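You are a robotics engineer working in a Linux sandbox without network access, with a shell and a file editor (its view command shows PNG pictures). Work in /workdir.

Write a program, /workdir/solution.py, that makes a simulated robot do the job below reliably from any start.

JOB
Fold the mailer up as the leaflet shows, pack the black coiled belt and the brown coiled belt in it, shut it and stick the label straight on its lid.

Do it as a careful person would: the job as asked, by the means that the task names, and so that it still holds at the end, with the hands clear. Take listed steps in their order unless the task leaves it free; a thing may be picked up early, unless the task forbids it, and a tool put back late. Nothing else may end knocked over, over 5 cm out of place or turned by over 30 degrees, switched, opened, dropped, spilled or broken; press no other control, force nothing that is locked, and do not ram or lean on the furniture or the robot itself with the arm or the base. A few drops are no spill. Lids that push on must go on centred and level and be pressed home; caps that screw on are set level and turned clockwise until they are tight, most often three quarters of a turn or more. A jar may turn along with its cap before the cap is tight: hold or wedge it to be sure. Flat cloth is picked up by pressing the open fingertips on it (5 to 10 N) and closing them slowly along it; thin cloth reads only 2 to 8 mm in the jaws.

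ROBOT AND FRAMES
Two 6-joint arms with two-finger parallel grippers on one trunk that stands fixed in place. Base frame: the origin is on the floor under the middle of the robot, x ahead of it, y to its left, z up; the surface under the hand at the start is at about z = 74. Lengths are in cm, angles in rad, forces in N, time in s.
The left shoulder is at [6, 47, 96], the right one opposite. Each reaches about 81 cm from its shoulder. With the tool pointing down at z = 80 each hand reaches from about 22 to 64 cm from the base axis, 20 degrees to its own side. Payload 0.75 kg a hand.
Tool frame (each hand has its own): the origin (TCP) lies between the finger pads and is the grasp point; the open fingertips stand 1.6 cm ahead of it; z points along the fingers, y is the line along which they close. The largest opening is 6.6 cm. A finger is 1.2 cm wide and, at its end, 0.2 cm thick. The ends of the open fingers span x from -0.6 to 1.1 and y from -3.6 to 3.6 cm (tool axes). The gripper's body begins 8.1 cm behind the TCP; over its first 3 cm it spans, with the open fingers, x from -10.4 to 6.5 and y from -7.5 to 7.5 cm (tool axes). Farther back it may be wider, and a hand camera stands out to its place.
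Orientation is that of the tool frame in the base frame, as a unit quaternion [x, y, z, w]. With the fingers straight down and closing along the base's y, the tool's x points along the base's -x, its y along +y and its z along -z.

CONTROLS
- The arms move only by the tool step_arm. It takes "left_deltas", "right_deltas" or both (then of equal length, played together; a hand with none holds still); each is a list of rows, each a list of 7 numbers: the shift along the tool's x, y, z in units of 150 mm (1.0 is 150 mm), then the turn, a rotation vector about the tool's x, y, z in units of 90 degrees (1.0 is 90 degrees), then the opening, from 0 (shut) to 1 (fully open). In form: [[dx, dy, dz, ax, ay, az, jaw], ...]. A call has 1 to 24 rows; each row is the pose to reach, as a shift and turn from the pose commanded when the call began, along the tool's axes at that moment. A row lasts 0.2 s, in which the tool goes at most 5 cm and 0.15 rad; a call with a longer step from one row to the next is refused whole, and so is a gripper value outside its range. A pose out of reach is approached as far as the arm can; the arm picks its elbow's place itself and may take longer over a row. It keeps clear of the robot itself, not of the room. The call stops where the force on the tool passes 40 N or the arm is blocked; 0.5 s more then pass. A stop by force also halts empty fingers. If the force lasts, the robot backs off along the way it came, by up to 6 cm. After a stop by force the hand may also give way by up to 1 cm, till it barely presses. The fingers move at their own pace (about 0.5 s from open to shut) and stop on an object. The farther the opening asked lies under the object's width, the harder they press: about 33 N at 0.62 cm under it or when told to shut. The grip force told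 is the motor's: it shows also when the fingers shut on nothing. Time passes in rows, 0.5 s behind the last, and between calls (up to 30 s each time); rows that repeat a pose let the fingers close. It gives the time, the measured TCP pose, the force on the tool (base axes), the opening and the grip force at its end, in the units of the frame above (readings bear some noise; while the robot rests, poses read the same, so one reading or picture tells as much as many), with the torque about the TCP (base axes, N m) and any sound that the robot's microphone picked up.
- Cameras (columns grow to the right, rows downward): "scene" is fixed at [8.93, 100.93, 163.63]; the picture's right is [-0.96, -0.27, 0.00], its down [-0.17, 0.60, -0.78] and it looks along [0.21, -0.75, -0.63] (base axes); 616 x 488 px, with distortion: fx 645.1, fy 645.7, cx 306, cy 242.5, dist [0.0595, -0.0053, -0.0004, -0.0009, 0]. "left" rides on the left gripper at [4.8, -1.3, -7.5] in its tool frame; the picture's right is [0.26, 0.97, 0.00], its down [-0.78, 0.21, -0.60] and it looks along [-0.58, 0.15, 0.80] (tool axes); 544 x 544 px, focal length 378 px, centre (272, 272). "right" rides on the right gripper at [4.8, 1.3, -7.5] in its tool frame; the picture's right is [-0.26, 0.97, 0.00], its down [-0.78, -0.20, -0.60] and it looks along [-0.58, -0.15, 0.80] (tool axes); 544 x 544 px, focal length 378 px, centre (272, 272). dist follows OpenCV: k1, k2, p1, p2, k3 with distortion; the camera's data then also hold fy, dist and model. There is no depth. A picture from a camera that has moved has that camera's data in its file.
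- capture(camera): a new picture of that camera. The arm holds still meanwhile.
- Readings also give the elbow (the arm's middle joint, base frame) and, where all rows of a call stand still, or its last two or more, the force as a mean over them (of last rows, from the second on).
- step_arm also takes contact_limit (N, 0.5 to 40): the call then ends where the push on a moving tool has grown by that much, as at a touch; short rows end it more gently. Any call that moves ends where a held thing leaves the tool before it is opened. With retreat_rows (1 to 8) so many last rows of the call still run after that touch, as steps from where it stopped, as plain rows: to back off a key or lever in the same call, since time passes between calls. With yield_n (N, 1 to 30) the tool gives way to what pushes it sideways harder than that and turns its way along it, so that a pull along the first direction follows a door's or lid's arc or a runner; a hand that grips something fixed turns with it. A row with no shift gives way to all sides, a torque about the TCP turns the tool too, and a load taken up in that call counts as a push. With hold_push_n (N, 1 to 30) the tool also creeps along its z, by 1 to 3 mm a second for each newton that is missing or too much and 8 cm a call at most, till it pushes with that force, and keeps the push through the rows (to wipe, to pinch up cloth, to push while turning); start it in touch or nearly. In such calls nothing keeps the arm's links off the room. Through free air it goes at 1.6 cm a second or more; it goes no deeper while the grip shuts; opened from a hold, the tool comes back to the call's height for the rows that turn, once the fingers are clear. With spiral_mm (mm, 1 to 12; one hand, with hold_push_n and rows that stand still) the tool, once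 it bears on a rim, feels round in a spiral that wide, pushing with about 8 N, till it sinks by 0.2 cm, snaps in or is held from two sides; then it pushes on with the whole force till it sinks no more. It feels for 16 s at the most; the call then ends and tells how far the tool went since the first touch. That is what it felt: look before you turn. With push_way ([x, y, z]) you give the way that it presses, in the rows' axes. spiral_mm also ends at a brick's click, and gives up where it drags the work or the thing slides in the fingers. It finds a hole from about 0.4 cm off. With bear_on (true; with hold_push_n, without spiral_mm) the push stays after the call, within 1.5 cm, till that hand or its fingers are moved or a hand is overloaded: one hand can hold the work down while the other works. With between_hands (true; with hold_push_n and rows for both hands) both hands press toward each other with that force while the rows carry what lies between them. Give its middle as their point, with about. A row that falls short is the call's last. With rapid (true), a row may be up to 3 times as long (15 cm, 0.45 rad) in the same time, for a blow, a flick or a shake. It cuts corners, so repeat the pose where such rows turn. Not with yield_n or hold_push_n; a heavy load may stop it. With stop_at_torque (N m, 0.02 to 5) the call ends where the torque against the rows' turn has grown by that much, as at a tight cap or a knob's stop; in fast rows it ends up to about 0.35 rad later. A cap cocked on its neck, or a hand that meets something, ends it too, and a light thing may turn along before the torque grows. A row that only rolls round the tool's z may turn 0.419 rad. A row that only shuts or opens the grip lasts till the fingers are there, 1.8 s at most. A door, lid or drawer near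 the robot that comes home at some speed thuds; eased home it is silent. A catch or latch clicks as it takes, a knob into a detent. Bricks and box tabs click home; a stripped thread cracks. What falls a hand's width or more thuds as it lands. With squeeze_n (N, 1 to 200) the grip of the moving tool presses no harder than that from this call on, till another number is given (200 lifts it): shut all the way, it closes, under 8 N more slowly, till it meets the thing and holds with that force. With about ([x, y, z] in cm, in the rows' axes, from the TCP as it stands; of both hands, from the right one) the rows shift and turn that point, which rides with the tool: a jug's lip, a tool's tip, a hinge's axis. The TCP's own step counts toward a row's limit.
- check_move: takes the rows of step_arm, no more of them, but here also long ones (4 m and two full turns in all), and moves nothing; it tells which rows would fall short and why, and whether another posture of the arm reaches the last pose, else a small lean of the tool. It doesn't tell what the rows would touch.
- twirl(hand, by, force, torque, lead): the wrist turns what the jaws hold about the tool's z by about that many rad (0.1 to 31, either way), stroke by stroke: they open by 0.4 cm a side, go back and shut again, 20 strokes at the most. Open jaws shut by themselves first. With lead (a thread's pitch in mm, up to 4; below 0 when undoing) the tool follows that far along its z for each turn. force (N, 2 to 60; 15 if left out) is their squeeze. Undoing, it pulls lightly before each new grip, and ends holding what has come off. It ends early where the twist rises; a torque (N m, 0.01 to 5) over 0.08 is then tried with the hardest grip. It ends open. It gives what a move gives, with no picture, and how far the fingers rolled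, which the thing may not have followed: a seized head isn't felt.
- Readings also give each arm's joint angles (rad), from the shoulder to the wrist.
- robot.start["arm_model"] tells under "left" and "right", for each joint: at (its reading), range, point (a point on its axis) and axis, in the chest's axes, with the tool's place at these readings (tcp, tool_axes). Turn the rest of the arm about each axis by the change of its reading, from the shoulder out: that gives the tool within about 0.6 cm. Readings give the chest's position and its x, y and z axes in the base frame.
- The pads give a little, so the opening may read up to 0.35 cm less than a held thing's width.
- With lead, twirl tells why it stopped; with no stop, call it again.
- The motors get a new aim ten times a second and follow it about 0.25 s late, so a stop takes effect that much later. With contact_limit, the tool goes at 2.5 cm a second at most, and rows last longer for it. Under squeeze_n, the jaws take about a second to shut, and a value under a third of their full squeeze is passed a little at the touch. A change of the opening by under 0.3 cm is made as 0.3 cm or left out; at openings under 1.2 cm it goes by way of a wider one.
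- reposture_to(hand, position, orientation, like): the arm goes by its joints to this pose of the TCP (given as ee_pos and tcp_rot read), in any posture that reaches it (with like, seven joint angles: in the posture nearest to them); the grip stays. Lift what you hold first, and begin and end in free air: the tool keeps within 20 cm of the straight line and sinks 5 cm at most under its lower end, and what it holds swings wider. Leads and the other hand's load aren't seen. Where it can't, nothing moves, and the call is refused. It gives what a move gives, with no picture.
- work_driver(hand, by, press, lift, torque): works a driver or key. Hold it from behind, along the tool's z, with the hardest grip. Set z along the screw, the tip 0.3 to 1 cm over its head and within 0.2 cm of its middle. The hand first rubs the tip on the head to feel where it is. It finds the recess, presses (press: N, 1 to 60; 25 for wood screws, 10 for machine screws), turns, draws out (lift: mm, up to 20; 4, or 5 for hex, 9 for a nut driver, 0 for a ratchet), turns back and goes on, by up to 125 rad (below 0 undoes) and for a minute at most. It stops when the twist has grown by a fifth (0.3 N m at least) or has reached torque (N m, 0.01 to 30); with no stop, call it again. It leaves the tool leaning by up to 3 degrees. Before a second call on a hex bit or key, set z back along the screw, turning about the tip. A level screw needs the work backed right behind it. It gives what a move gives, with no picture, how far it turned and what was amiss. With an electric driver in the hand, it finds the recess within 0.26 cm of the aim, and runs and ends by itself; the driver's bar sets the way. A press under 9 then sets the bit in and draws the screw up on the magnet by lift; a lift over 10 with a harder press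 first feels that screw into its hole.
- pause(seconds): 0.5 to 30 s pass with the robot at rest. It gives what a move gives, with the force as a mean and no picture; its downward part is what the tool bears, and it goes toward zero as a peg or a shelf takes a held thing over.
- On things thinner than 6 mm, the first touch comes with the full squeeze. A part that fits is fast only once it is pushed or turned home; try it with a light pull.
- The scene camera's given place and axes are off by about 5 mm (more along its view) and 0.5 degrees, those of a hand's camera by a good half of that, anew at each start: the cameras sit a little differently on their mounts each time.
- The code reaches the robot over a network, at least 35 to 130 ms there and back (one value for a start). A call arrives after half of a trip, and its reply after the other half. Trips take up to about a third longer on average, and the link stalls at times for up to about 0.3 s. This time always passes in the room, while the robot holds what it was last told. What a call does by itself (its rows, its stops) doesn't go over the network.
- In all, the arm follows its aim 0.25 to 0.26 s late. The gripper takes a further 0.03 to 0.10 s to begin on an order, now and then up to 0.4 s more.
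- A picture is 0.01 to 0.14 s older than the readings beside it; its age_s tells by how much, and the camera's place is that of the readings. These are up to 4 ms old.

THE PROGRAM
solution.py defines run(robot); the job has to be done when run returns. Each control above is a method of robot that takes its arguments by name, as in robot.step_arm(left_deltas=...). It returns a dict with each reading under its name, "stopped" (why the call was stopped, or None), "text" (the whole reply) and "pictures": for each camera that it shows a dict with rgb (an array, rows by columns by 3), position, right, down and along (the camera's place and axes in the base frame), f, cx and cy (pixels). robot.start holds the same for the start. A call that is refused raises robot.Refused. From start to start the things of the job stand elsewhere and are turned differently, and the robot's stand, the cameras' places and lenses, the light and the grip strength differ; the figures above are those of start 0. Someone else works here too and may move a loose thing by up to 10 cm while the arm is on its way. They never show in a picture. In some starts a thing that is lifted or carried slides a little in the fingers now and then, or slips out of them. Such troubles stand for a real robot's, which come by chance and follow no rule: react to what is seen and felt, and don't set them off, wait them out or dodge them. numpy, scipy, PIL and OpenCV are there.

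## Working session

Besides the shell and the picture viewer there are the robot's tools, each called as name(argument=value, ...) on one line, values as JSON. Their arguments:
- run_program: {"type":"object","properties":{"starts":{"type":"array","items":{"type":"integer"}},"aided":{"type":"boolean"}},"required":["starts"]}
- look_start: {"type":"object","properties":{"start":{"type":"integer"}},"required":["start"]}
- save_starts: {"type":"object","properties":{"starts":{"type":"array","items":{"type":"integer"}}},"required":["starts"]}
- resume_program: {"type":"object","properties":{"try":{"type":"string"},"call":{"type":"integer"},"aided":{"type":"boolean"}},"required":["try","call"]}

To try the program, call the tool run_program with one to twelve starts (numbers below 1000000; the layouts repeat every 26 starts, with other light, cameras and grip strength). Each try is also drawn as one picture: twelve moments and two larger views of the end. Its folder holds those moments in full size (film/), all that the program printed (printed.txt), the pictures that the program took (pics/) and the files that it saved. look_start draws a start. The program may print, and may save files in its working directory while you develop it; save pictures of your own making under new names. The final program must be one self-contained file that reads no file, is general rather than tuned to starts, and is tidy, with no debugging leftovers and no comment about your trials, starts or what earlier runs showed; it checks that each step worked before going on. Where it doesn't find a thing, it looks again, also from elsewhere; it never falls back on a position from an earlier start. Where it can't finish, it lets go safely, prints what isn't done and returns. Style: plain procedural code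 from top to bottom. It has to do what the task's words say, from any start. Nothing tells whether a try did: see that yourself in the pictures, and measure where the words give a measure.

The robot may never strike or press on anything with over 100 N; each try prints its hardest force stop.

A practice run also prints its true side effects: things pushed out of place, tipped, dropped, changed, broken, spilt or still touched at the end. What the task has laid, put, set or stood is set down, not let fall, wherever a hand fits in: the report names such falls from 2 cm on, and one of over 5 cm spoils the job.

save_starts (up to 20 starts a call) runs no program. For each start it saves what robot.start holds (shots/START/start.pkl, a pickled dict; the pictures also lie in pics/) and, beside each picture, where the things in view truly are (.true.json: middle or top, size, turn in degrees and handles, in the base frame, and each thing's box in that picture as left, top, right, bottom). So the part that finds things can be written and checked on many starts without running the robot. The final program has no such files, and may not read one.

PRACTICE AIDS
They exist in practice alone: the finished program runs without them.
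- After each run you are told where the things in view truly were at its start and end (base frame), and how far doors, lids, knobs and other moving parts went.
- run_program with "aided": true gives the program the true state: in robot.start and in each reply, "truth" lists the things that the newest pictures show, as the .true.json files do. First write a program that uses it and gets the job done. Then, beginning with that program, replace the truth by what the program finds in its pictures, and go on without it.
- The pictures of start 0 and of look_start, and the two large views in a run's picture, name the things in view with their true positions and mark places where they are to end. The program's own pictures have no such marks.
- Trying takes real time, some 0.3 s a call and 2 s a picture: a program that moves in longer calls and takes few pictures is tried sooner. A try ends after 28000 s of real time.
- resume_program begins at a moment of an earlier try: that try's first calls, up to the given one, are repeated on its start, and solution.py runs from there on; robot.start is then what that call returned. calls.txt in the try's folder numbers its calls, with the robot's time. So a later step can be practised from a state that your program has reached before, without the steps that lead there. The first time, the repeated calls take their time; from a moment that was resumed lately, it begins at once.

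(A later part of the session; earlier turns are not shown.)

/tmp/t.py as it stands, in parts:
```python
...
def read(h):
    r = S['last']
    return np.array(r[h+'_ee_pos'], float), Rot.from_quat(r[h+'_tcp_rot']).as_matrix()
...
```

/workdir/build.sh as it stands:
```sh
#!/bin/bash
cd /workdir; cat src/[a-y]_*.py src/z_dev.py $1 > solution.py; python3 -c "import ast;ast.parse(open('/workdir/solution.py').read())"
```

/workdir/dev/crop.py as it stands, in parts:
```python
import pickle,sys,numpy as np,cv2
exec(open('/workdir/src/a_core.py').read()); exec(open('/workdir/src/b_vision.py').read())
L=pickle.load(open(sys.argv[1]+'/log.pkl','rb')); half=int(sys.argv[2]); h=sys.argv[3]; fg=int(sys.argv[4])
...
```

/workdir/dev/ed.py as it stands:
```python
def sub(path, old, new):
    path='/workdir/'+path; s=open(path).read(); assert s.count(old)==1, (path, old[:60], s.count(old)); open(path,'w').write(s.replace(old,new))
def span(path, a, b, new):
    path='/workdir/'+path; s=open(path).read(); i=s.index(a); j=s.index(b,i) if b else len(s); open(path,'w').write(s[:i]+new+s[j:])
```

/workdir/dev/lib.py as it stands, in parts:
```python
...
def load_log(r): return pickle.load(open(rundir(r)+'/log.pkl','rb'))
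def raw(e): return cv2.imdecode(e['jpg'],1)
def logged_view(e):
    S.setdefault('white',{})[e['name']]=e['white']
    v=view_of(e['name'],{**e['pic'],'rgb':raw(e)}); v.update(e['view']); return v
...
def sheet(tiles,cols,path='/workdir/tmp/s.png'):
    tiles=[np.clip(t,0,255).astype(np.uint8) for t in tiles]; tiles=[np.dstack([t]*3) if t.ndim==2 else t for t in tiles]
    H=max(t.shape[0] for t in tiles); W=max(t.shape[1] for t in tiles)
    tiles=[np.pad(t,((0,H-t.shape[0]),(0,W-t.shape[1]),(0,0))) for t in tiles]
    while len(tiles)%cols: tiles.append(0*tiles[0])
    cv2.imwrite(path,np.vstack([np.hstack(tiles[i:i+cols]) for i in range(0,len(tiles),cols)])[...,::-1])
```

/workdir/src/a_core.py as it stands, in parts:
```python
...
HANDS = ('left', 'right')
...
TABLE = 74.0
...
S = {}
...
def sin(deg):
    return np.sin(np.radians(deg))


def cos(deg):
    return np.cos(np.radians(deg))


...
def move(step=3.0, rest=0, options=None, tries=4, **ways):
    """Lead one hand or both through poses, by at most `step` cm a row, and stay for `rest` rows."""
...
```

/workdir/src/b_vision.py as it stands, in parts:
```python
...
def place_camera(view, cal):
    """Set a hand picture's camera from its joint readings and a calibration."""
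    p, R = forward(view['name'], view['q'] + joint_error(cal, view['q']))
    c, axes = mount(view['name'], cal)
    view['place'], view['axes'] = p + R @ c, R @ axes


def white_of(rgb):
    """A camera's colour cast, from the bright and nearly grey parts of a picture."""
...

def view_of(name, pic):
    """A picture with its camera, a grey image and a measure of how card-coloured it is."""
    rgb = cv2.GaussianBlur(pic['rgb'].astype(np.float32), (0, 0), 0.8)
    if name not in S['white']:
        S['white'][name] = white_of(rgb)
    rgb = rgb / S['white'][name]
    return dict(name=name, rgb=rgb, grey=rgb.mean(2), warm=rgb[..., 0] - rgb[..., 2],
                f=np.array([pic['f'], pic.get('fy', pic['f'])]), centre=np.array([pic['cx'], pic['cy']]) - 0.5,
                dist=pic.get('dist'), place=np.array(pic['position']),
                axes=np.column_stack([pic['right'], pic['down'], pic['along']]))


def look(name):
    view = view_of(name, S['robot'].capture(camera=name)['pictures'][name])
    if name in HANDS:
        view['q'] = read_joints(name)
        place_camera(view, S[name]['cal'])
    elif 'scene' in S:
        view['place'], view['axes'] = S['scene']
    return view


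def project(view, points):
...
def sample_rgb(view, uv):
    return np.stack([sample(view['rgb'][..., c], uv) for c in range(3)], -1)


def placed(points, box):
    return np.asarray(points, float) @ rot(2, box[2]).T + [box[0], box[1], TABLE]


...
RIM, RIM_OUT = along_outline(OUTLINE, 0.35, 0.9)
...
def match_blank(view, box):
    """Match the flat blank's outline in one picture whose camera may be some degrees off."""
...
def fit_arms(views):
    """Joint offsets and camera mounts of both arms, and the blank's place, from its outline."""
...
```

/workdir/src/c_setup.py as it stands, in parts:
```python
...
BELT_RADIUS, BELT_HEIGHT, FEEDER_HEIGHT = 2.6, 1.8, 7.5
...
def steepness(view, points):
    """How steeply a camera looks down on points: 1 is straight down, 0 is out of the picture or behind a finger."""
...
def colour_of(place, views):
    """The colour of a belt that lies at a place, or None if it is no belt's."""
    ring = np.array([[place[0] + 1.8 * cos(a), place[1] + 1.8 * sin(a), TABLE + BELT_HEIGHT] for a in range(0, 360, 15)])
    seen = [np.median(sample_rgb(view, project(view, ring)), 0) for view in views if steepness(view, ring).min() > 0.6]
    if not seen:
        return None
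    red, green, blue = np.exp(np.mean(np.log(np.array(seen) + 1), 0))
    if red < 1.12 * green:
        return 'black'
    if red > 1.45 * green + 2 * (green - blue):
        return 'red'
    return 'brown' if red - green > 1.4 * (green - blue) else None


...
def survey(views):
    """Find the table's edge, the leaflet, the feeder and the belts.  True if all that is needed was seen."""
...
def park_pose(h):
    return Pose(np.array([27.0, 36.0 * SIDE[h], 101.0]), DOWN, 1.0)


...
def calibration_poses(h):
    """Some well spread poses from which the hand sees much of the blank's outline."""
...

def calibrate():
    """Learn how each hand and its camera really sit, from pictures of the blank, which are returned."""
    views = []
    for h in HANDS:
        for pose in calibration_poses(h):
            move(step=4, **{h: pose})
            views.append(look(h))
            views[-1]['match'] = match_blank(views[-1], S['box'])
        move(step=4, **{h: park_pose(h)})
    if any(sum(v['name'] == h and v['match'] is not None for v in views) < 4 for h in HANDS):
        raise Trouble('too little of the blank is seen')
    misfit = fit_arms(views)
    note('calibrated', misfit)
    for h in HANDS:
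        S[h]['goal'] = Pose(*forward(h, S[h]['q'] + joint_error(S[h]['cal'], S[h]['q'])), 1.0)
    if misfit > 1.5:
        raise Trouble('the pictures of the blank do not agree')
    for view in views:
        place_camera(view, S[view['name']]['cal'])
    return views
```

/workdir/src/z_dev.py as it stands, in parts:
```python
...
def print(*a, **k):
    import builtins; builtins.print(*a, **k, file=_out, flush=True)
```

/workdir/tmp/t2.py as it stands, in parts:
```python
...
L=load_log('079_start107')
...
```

```bash
cd /workdir && cat > tmp/t3.py <<'E'
exec(open('/workdir/tmp/t2.py').read().split('print(survey')[0])
_c=colour_of
def colour_of(place,views):
    ring = np.array([[place[0] + 1.8 * cos(a), place[1] + 1.8 * sin(a), TABLE + BELT_HEIGHT] for a in range(0, 360, 15)])
    r=_c(place,views); print(place,r,[round(steepness(v,ring).min(),2) for v in views if steepness(v,ring).max()>0.3]); return r
survey(V)
sheet([raw(e) for e in L[14:]],3)
E
python3 tmp/t3.py | tail -32
```

```text
0.5631168992976588
[56.5 30. ] None [np.float64(0.37), np.float64(0.0), np.float64(0.0), np.float64(0.0)]
[42.5 36. ] red [np.float64(0.0), np.float64(0.0), np.float64(0.96), np.float64(0.97)]
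[34.  23.5] brown [np.float64(0.47), np.float64(0.74), np.float64(0.0), np.float64(0.0), np.float64(0.0), np.float64(0.94), np.float64(0.64)]
[68. 13.] None [np.float64(0.38), np.float64(0.29), np.float64(0.66), np.float64(0.71)]
```

View /workdir/tmp/s.png

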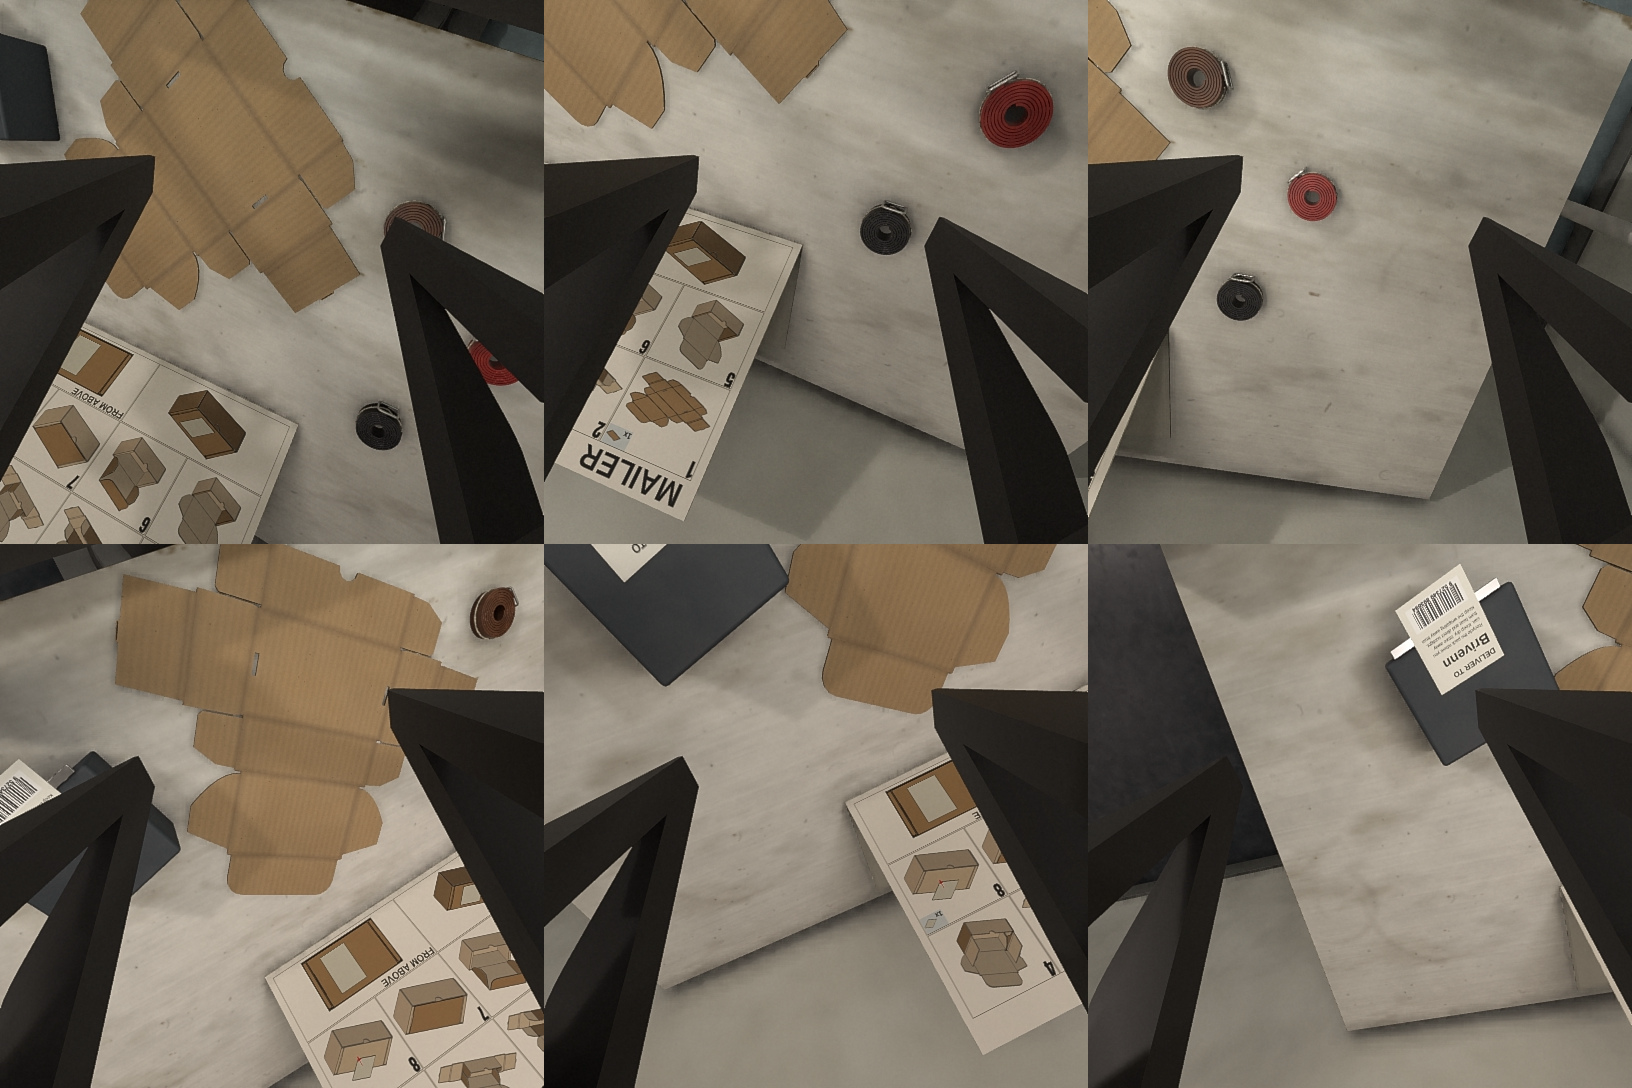

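```bash
cd /workdir && python3 - <<'E'
import sys; sys.path.insert(0,'dev')
from ed import *
sub('src/c_setup.py', """    seen = [np.median(sample_rgb(view, project(view, ring)), 0) for view in views if steepness(view, ring).min() > 0.6]
""", """    arcs = [sample_rgb(view, project(view, ring[steepness(view, ring) > 0.6])) for view in views]
    seen = [np.median(arc, 0) for arc in arcs if len(arc) > 11]
""")
span('src/b_vision.py', "def view_of(name, pic):", "def look(name):", '''def colours(rgb):
    """A picture with its grey image and a measure of how card-coloured it is."""
    return dict(rgb=rgb, grey=rgb.mean(2), warm=rgb[..., 0] - rgb[..., 2])


def view_of(name, pic):
    """A picture, freed of its colour cast, with its camera."""
    rgb = cv2.GaussianBlur(pic['rgb'].astype(np.float32), (0, 0), 0.8)
    if name not in S['white']:
        S['white'][name] = white_of(rgb)
    return dict(colours(rgb / S['white'][name]), name=name, f=np.array([pic['f'], pic.get('fy', pic['f'])]),
                centre=np.array([pic['cx'], pic['cy']]) - 0.5, dist=pic.get('dist'), place=np.array(pic['position']),
                axes=np.column_stack([pic['right'], pic['down'], pic['along']]))


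''')
sub('src/c_setup.py', '''def calibrate():
    """Learn how each hand and its camera really sit, from pictures of the blank, which are returned."""
    views = []
    for h in HANDS:
        for pose in calibration_poses(h):
            move(step=4, **{h: pose})
            views.append(look(h))
            views[-1]['match'] = match_blank(views[-1], S['box'])
        move(step=4, **{h: park_pose(h)})
''', '''def balance(h, views):
    """Take a hand camera's colour cast from the table round the blank's far part."""
    ring = placed((RIM + 3 * RIM_OUT)[RIM[:, 0] > -5], S['box'])
    pixels = np.vstack([sample_rgb(view, project(view, ring[steepness(view, ring) > 0])) for view in views])
    pixels = pixels[pixels.mean(1) > np.median(pixels.mean(1))]
    cast = np.median(pixels / pixels.mean(1, keepdims=True), 0)
    S['white'][h] = S['white'][h] * cast
    for view in views:
        view.update(colours(view['rgb'] / cast))


def calibrate():
    """Learn how each hand and its camera really sit, from pictures of the blank, which are returned."""
    views = []
    for h in HANDS:
        for pose in calibration_poses(h):
            move(step=4, **{h: pose})
            views.append(look(h))
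        move(step=4, **{h: park_pose(h)})
        balance(h, [view for view in views if view['name'] == h])
    for view in views:
        view['match'] = match_blank(view, S['box'])
''')
E
cat > tmp/t1.py <<'E'
exec(open('/workdir/dev/lib.py').read())
import builtins; print=builtins.print
for r in sorted(glob.glob('runs/079_*'))[-4:]+['runs/079_start107']:
    L=load_log(r); S['box']=L[0]['box']
    V=[logged_view(e) for e in L[:20]]
    for h in HANDS: S[h]={}; balance(h,[v for v in V[:14] if v['name']==h])
    for v in V[:14]: v['match']=match_blank(v,S['box'])
    print(r[-3:],S['white'],[0 if v['match'] is None else len(v['match'][0]) for v in V[:14]], fit_arms(V[:14]))
    for v in V: place_camera(v,S[v['name']]['cal'])
    if len(V)>14: print(survey(V),S['belts'])
E
python3 tmp/t1.py
cat > tmp/t4.py <<'E'
exec(open('/workdir/dev/lib.py').read())
import builtins; print=builtins.print
L=load_log('079_start116')
G=[e for e in L if 'group' in e]
print([(i,e['call'],e['tag']) for i,e in enumerate(G)][::2])
pick=[4,5,8,9,16,17,22,23]
sheet([raw(G[i]) for i in pick],4)
E
python3 tmp/t4.py
```

```text
116 {'left': array([0.99, 1.  , 1.02], dtype=float32), 'right': array([0.96, 1.  , 1.04], dtype=float32)} [100, 194, 105, 133, 208, 180, 219, 217, 113, 136, 131, 112, 113, 145] 0.545583361419631
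True {'red': array([39. , 30.5]), 'brown': array([58.5, 29.5]), 'black': array([30., 35.])}
121 {'left': array([1.02, 1.  , 0.97], dtype=float32), 'right': array([1.02, 1.01, 0.97], dtype=float32)} [243, 110, 98, 184, 145, 197, 229, 257, 165, 146, 152, 142, 117, 146] 0.4477388065474376
True {'black': array([59. , 23.5]), 'red': array([43. , 41.5]), 'brown': array([52., 41.])}
126 {'left': array([1.  , 1.01, 0.99], dtype=float32), 'right': array([0.99, 1.01, 1.  ], dtype=float32)} [176, 124, 79, 105, 199, 155, 178, 231, 247, 169, 233, 133, 122, 129] 0.4681116817594265
True {'red': array([43.5, 35.5]), 'brown': array([55., 33.]), 'black': array([28. , 32.5])}
129 {'left': array([1.01, 0.99, 0.98], dtype=float32), 'right': array([0.96, 1.02, 1.03], dtype=float32)} [111, 146, 115, 104, 130, 161, 199, 159, 221, 210, 128, 169, 158, 103] 0.8644025548217602
107 {'left': array([1.06, 1.01, 0.92], dtype=float32), 'right': array([1.07, 1.01, 0.92], dtype=float32)} [145, 102, 168, 149, 177, 134, 190, 173, 134, 143, 139, 106, 101, 129] 0.5544205538382387
True {'black': array([56.5, 30. ]), 'red': array([42.5, 36. ]), 'brown': array([34. , 23.5])}
[(0, 64, 'raise_back_wall'), (2, 96, 'raise_back_wall'), (4, 104, 'raise_back_wall'), (6, 124, 'stand_front_wall'), (8, 138, 'stand_front_wall'), (10, 161, 'stand_back_wall'), (12, 178, 'stand_back_wall'), (14, 201, 'build_side'), (16, 223, 'build_side'), (18, 235, 'build_side'), (20, 246, 'build_side'), (22, 268, 'build_side'), (24, 281, 'build_side'), (26, 291, 'build_side/take_over'), (28, 299, 'build_side'), (30, 317, 'build_side'), (32, 341, 'build_side'), (34, 358, 'build_side'), (36, 366, 'fold_lid_flaps'), (38, 378, 'fold_lid_flaps'), (40, 389, 'fold_lid_flaps'), (42, 399, 'back_off'), (44, 407, 'fold_lid_flaps/take_over'), (46, 418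, 'fold_lid_flaps'), (48, 427, 'fold_lid_flaps/take_over'), (50, 438, 'fold_lid_flaps'), (52, 445, 'make_room_to_finish'), (54, 451, 'make_room_to_finish'), (56, 468, 'pack_belts/pack_belt')]
```

View /workdir/tmp/s.png

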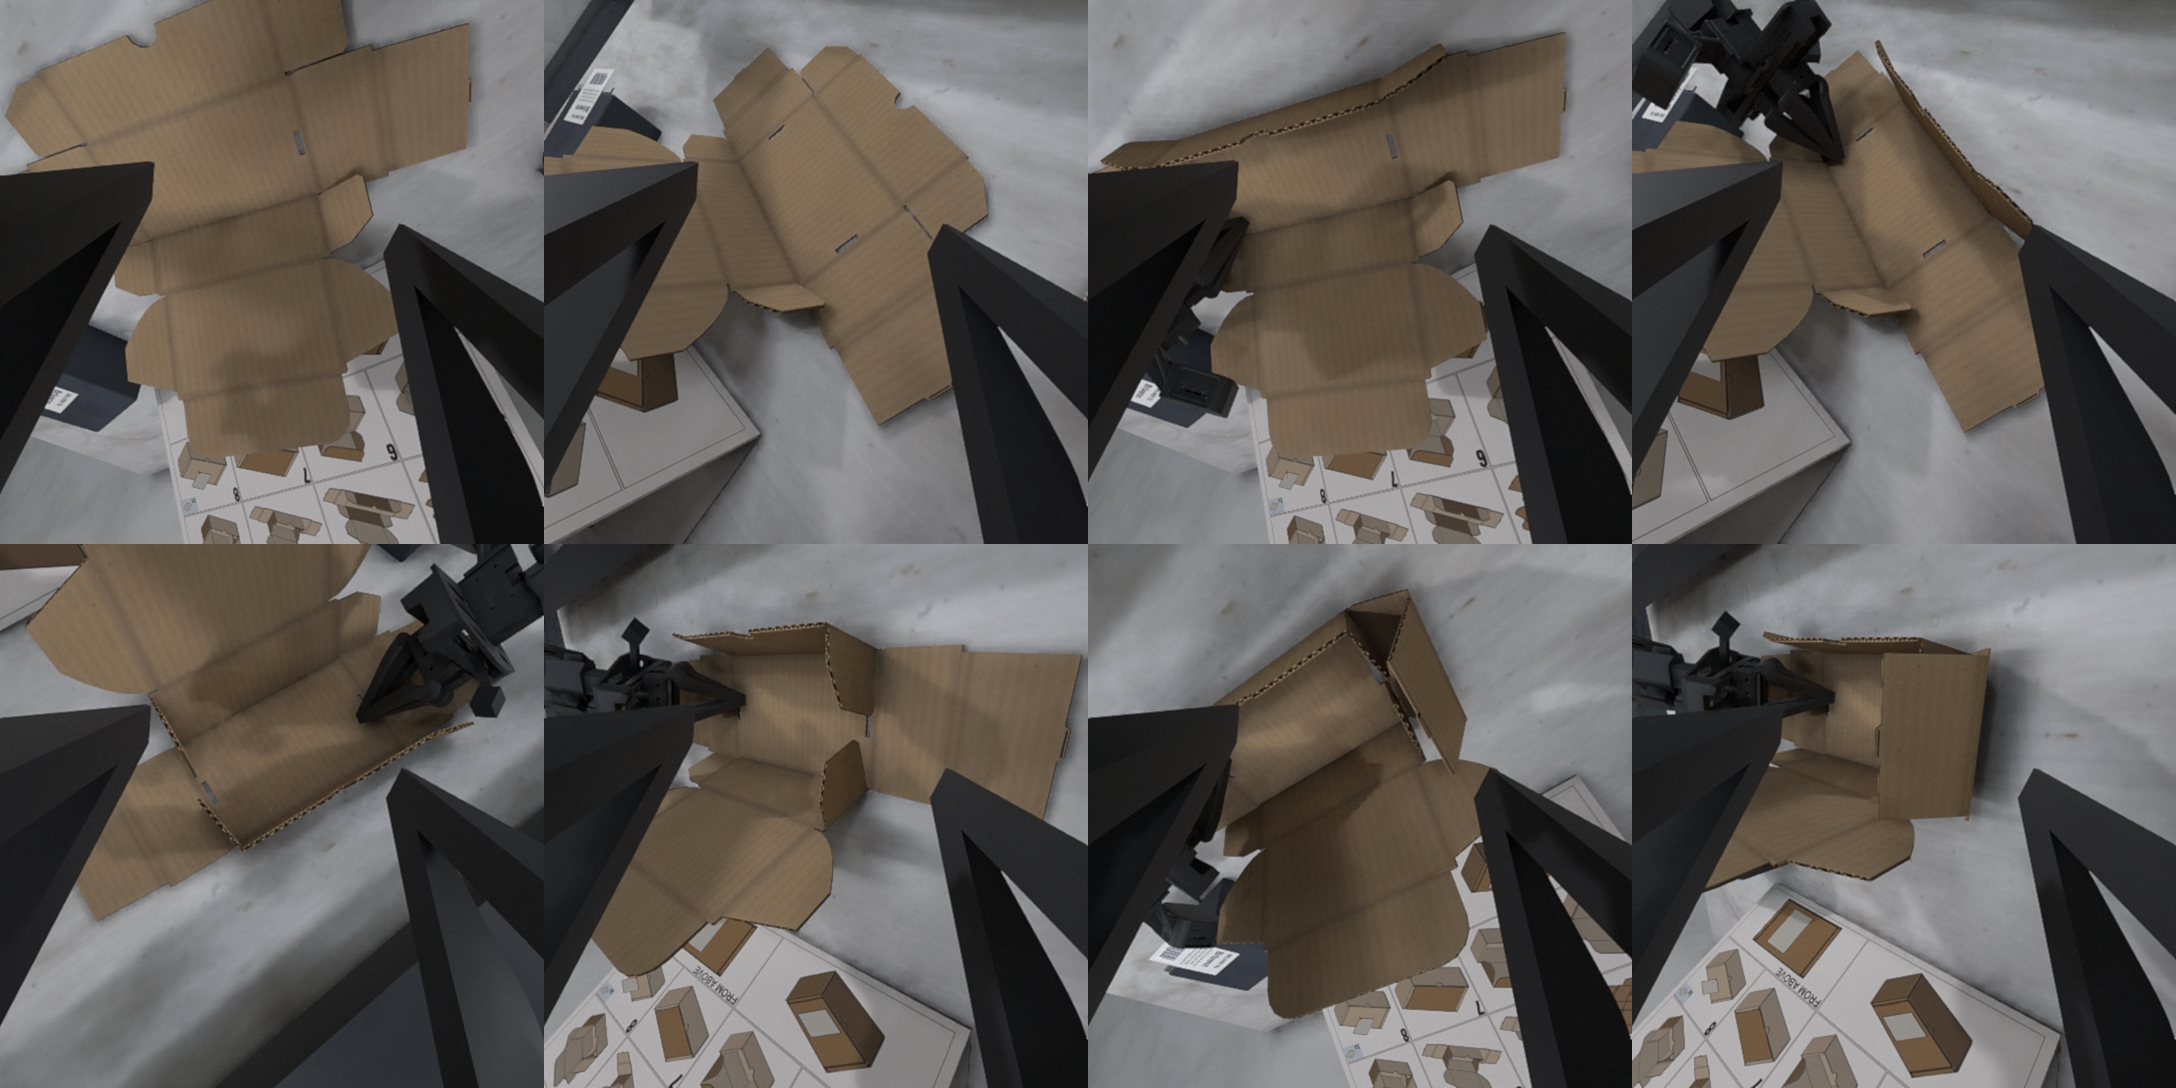

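```bash
cd /workdir && ./build.sh dev/full.py && cat dev/full.py | head -5
```

```text
_run = run
def run(robot):
    try: _run(robot)
    except Trouble as e: print('TROUBLE', e)
    finally: dump()
```

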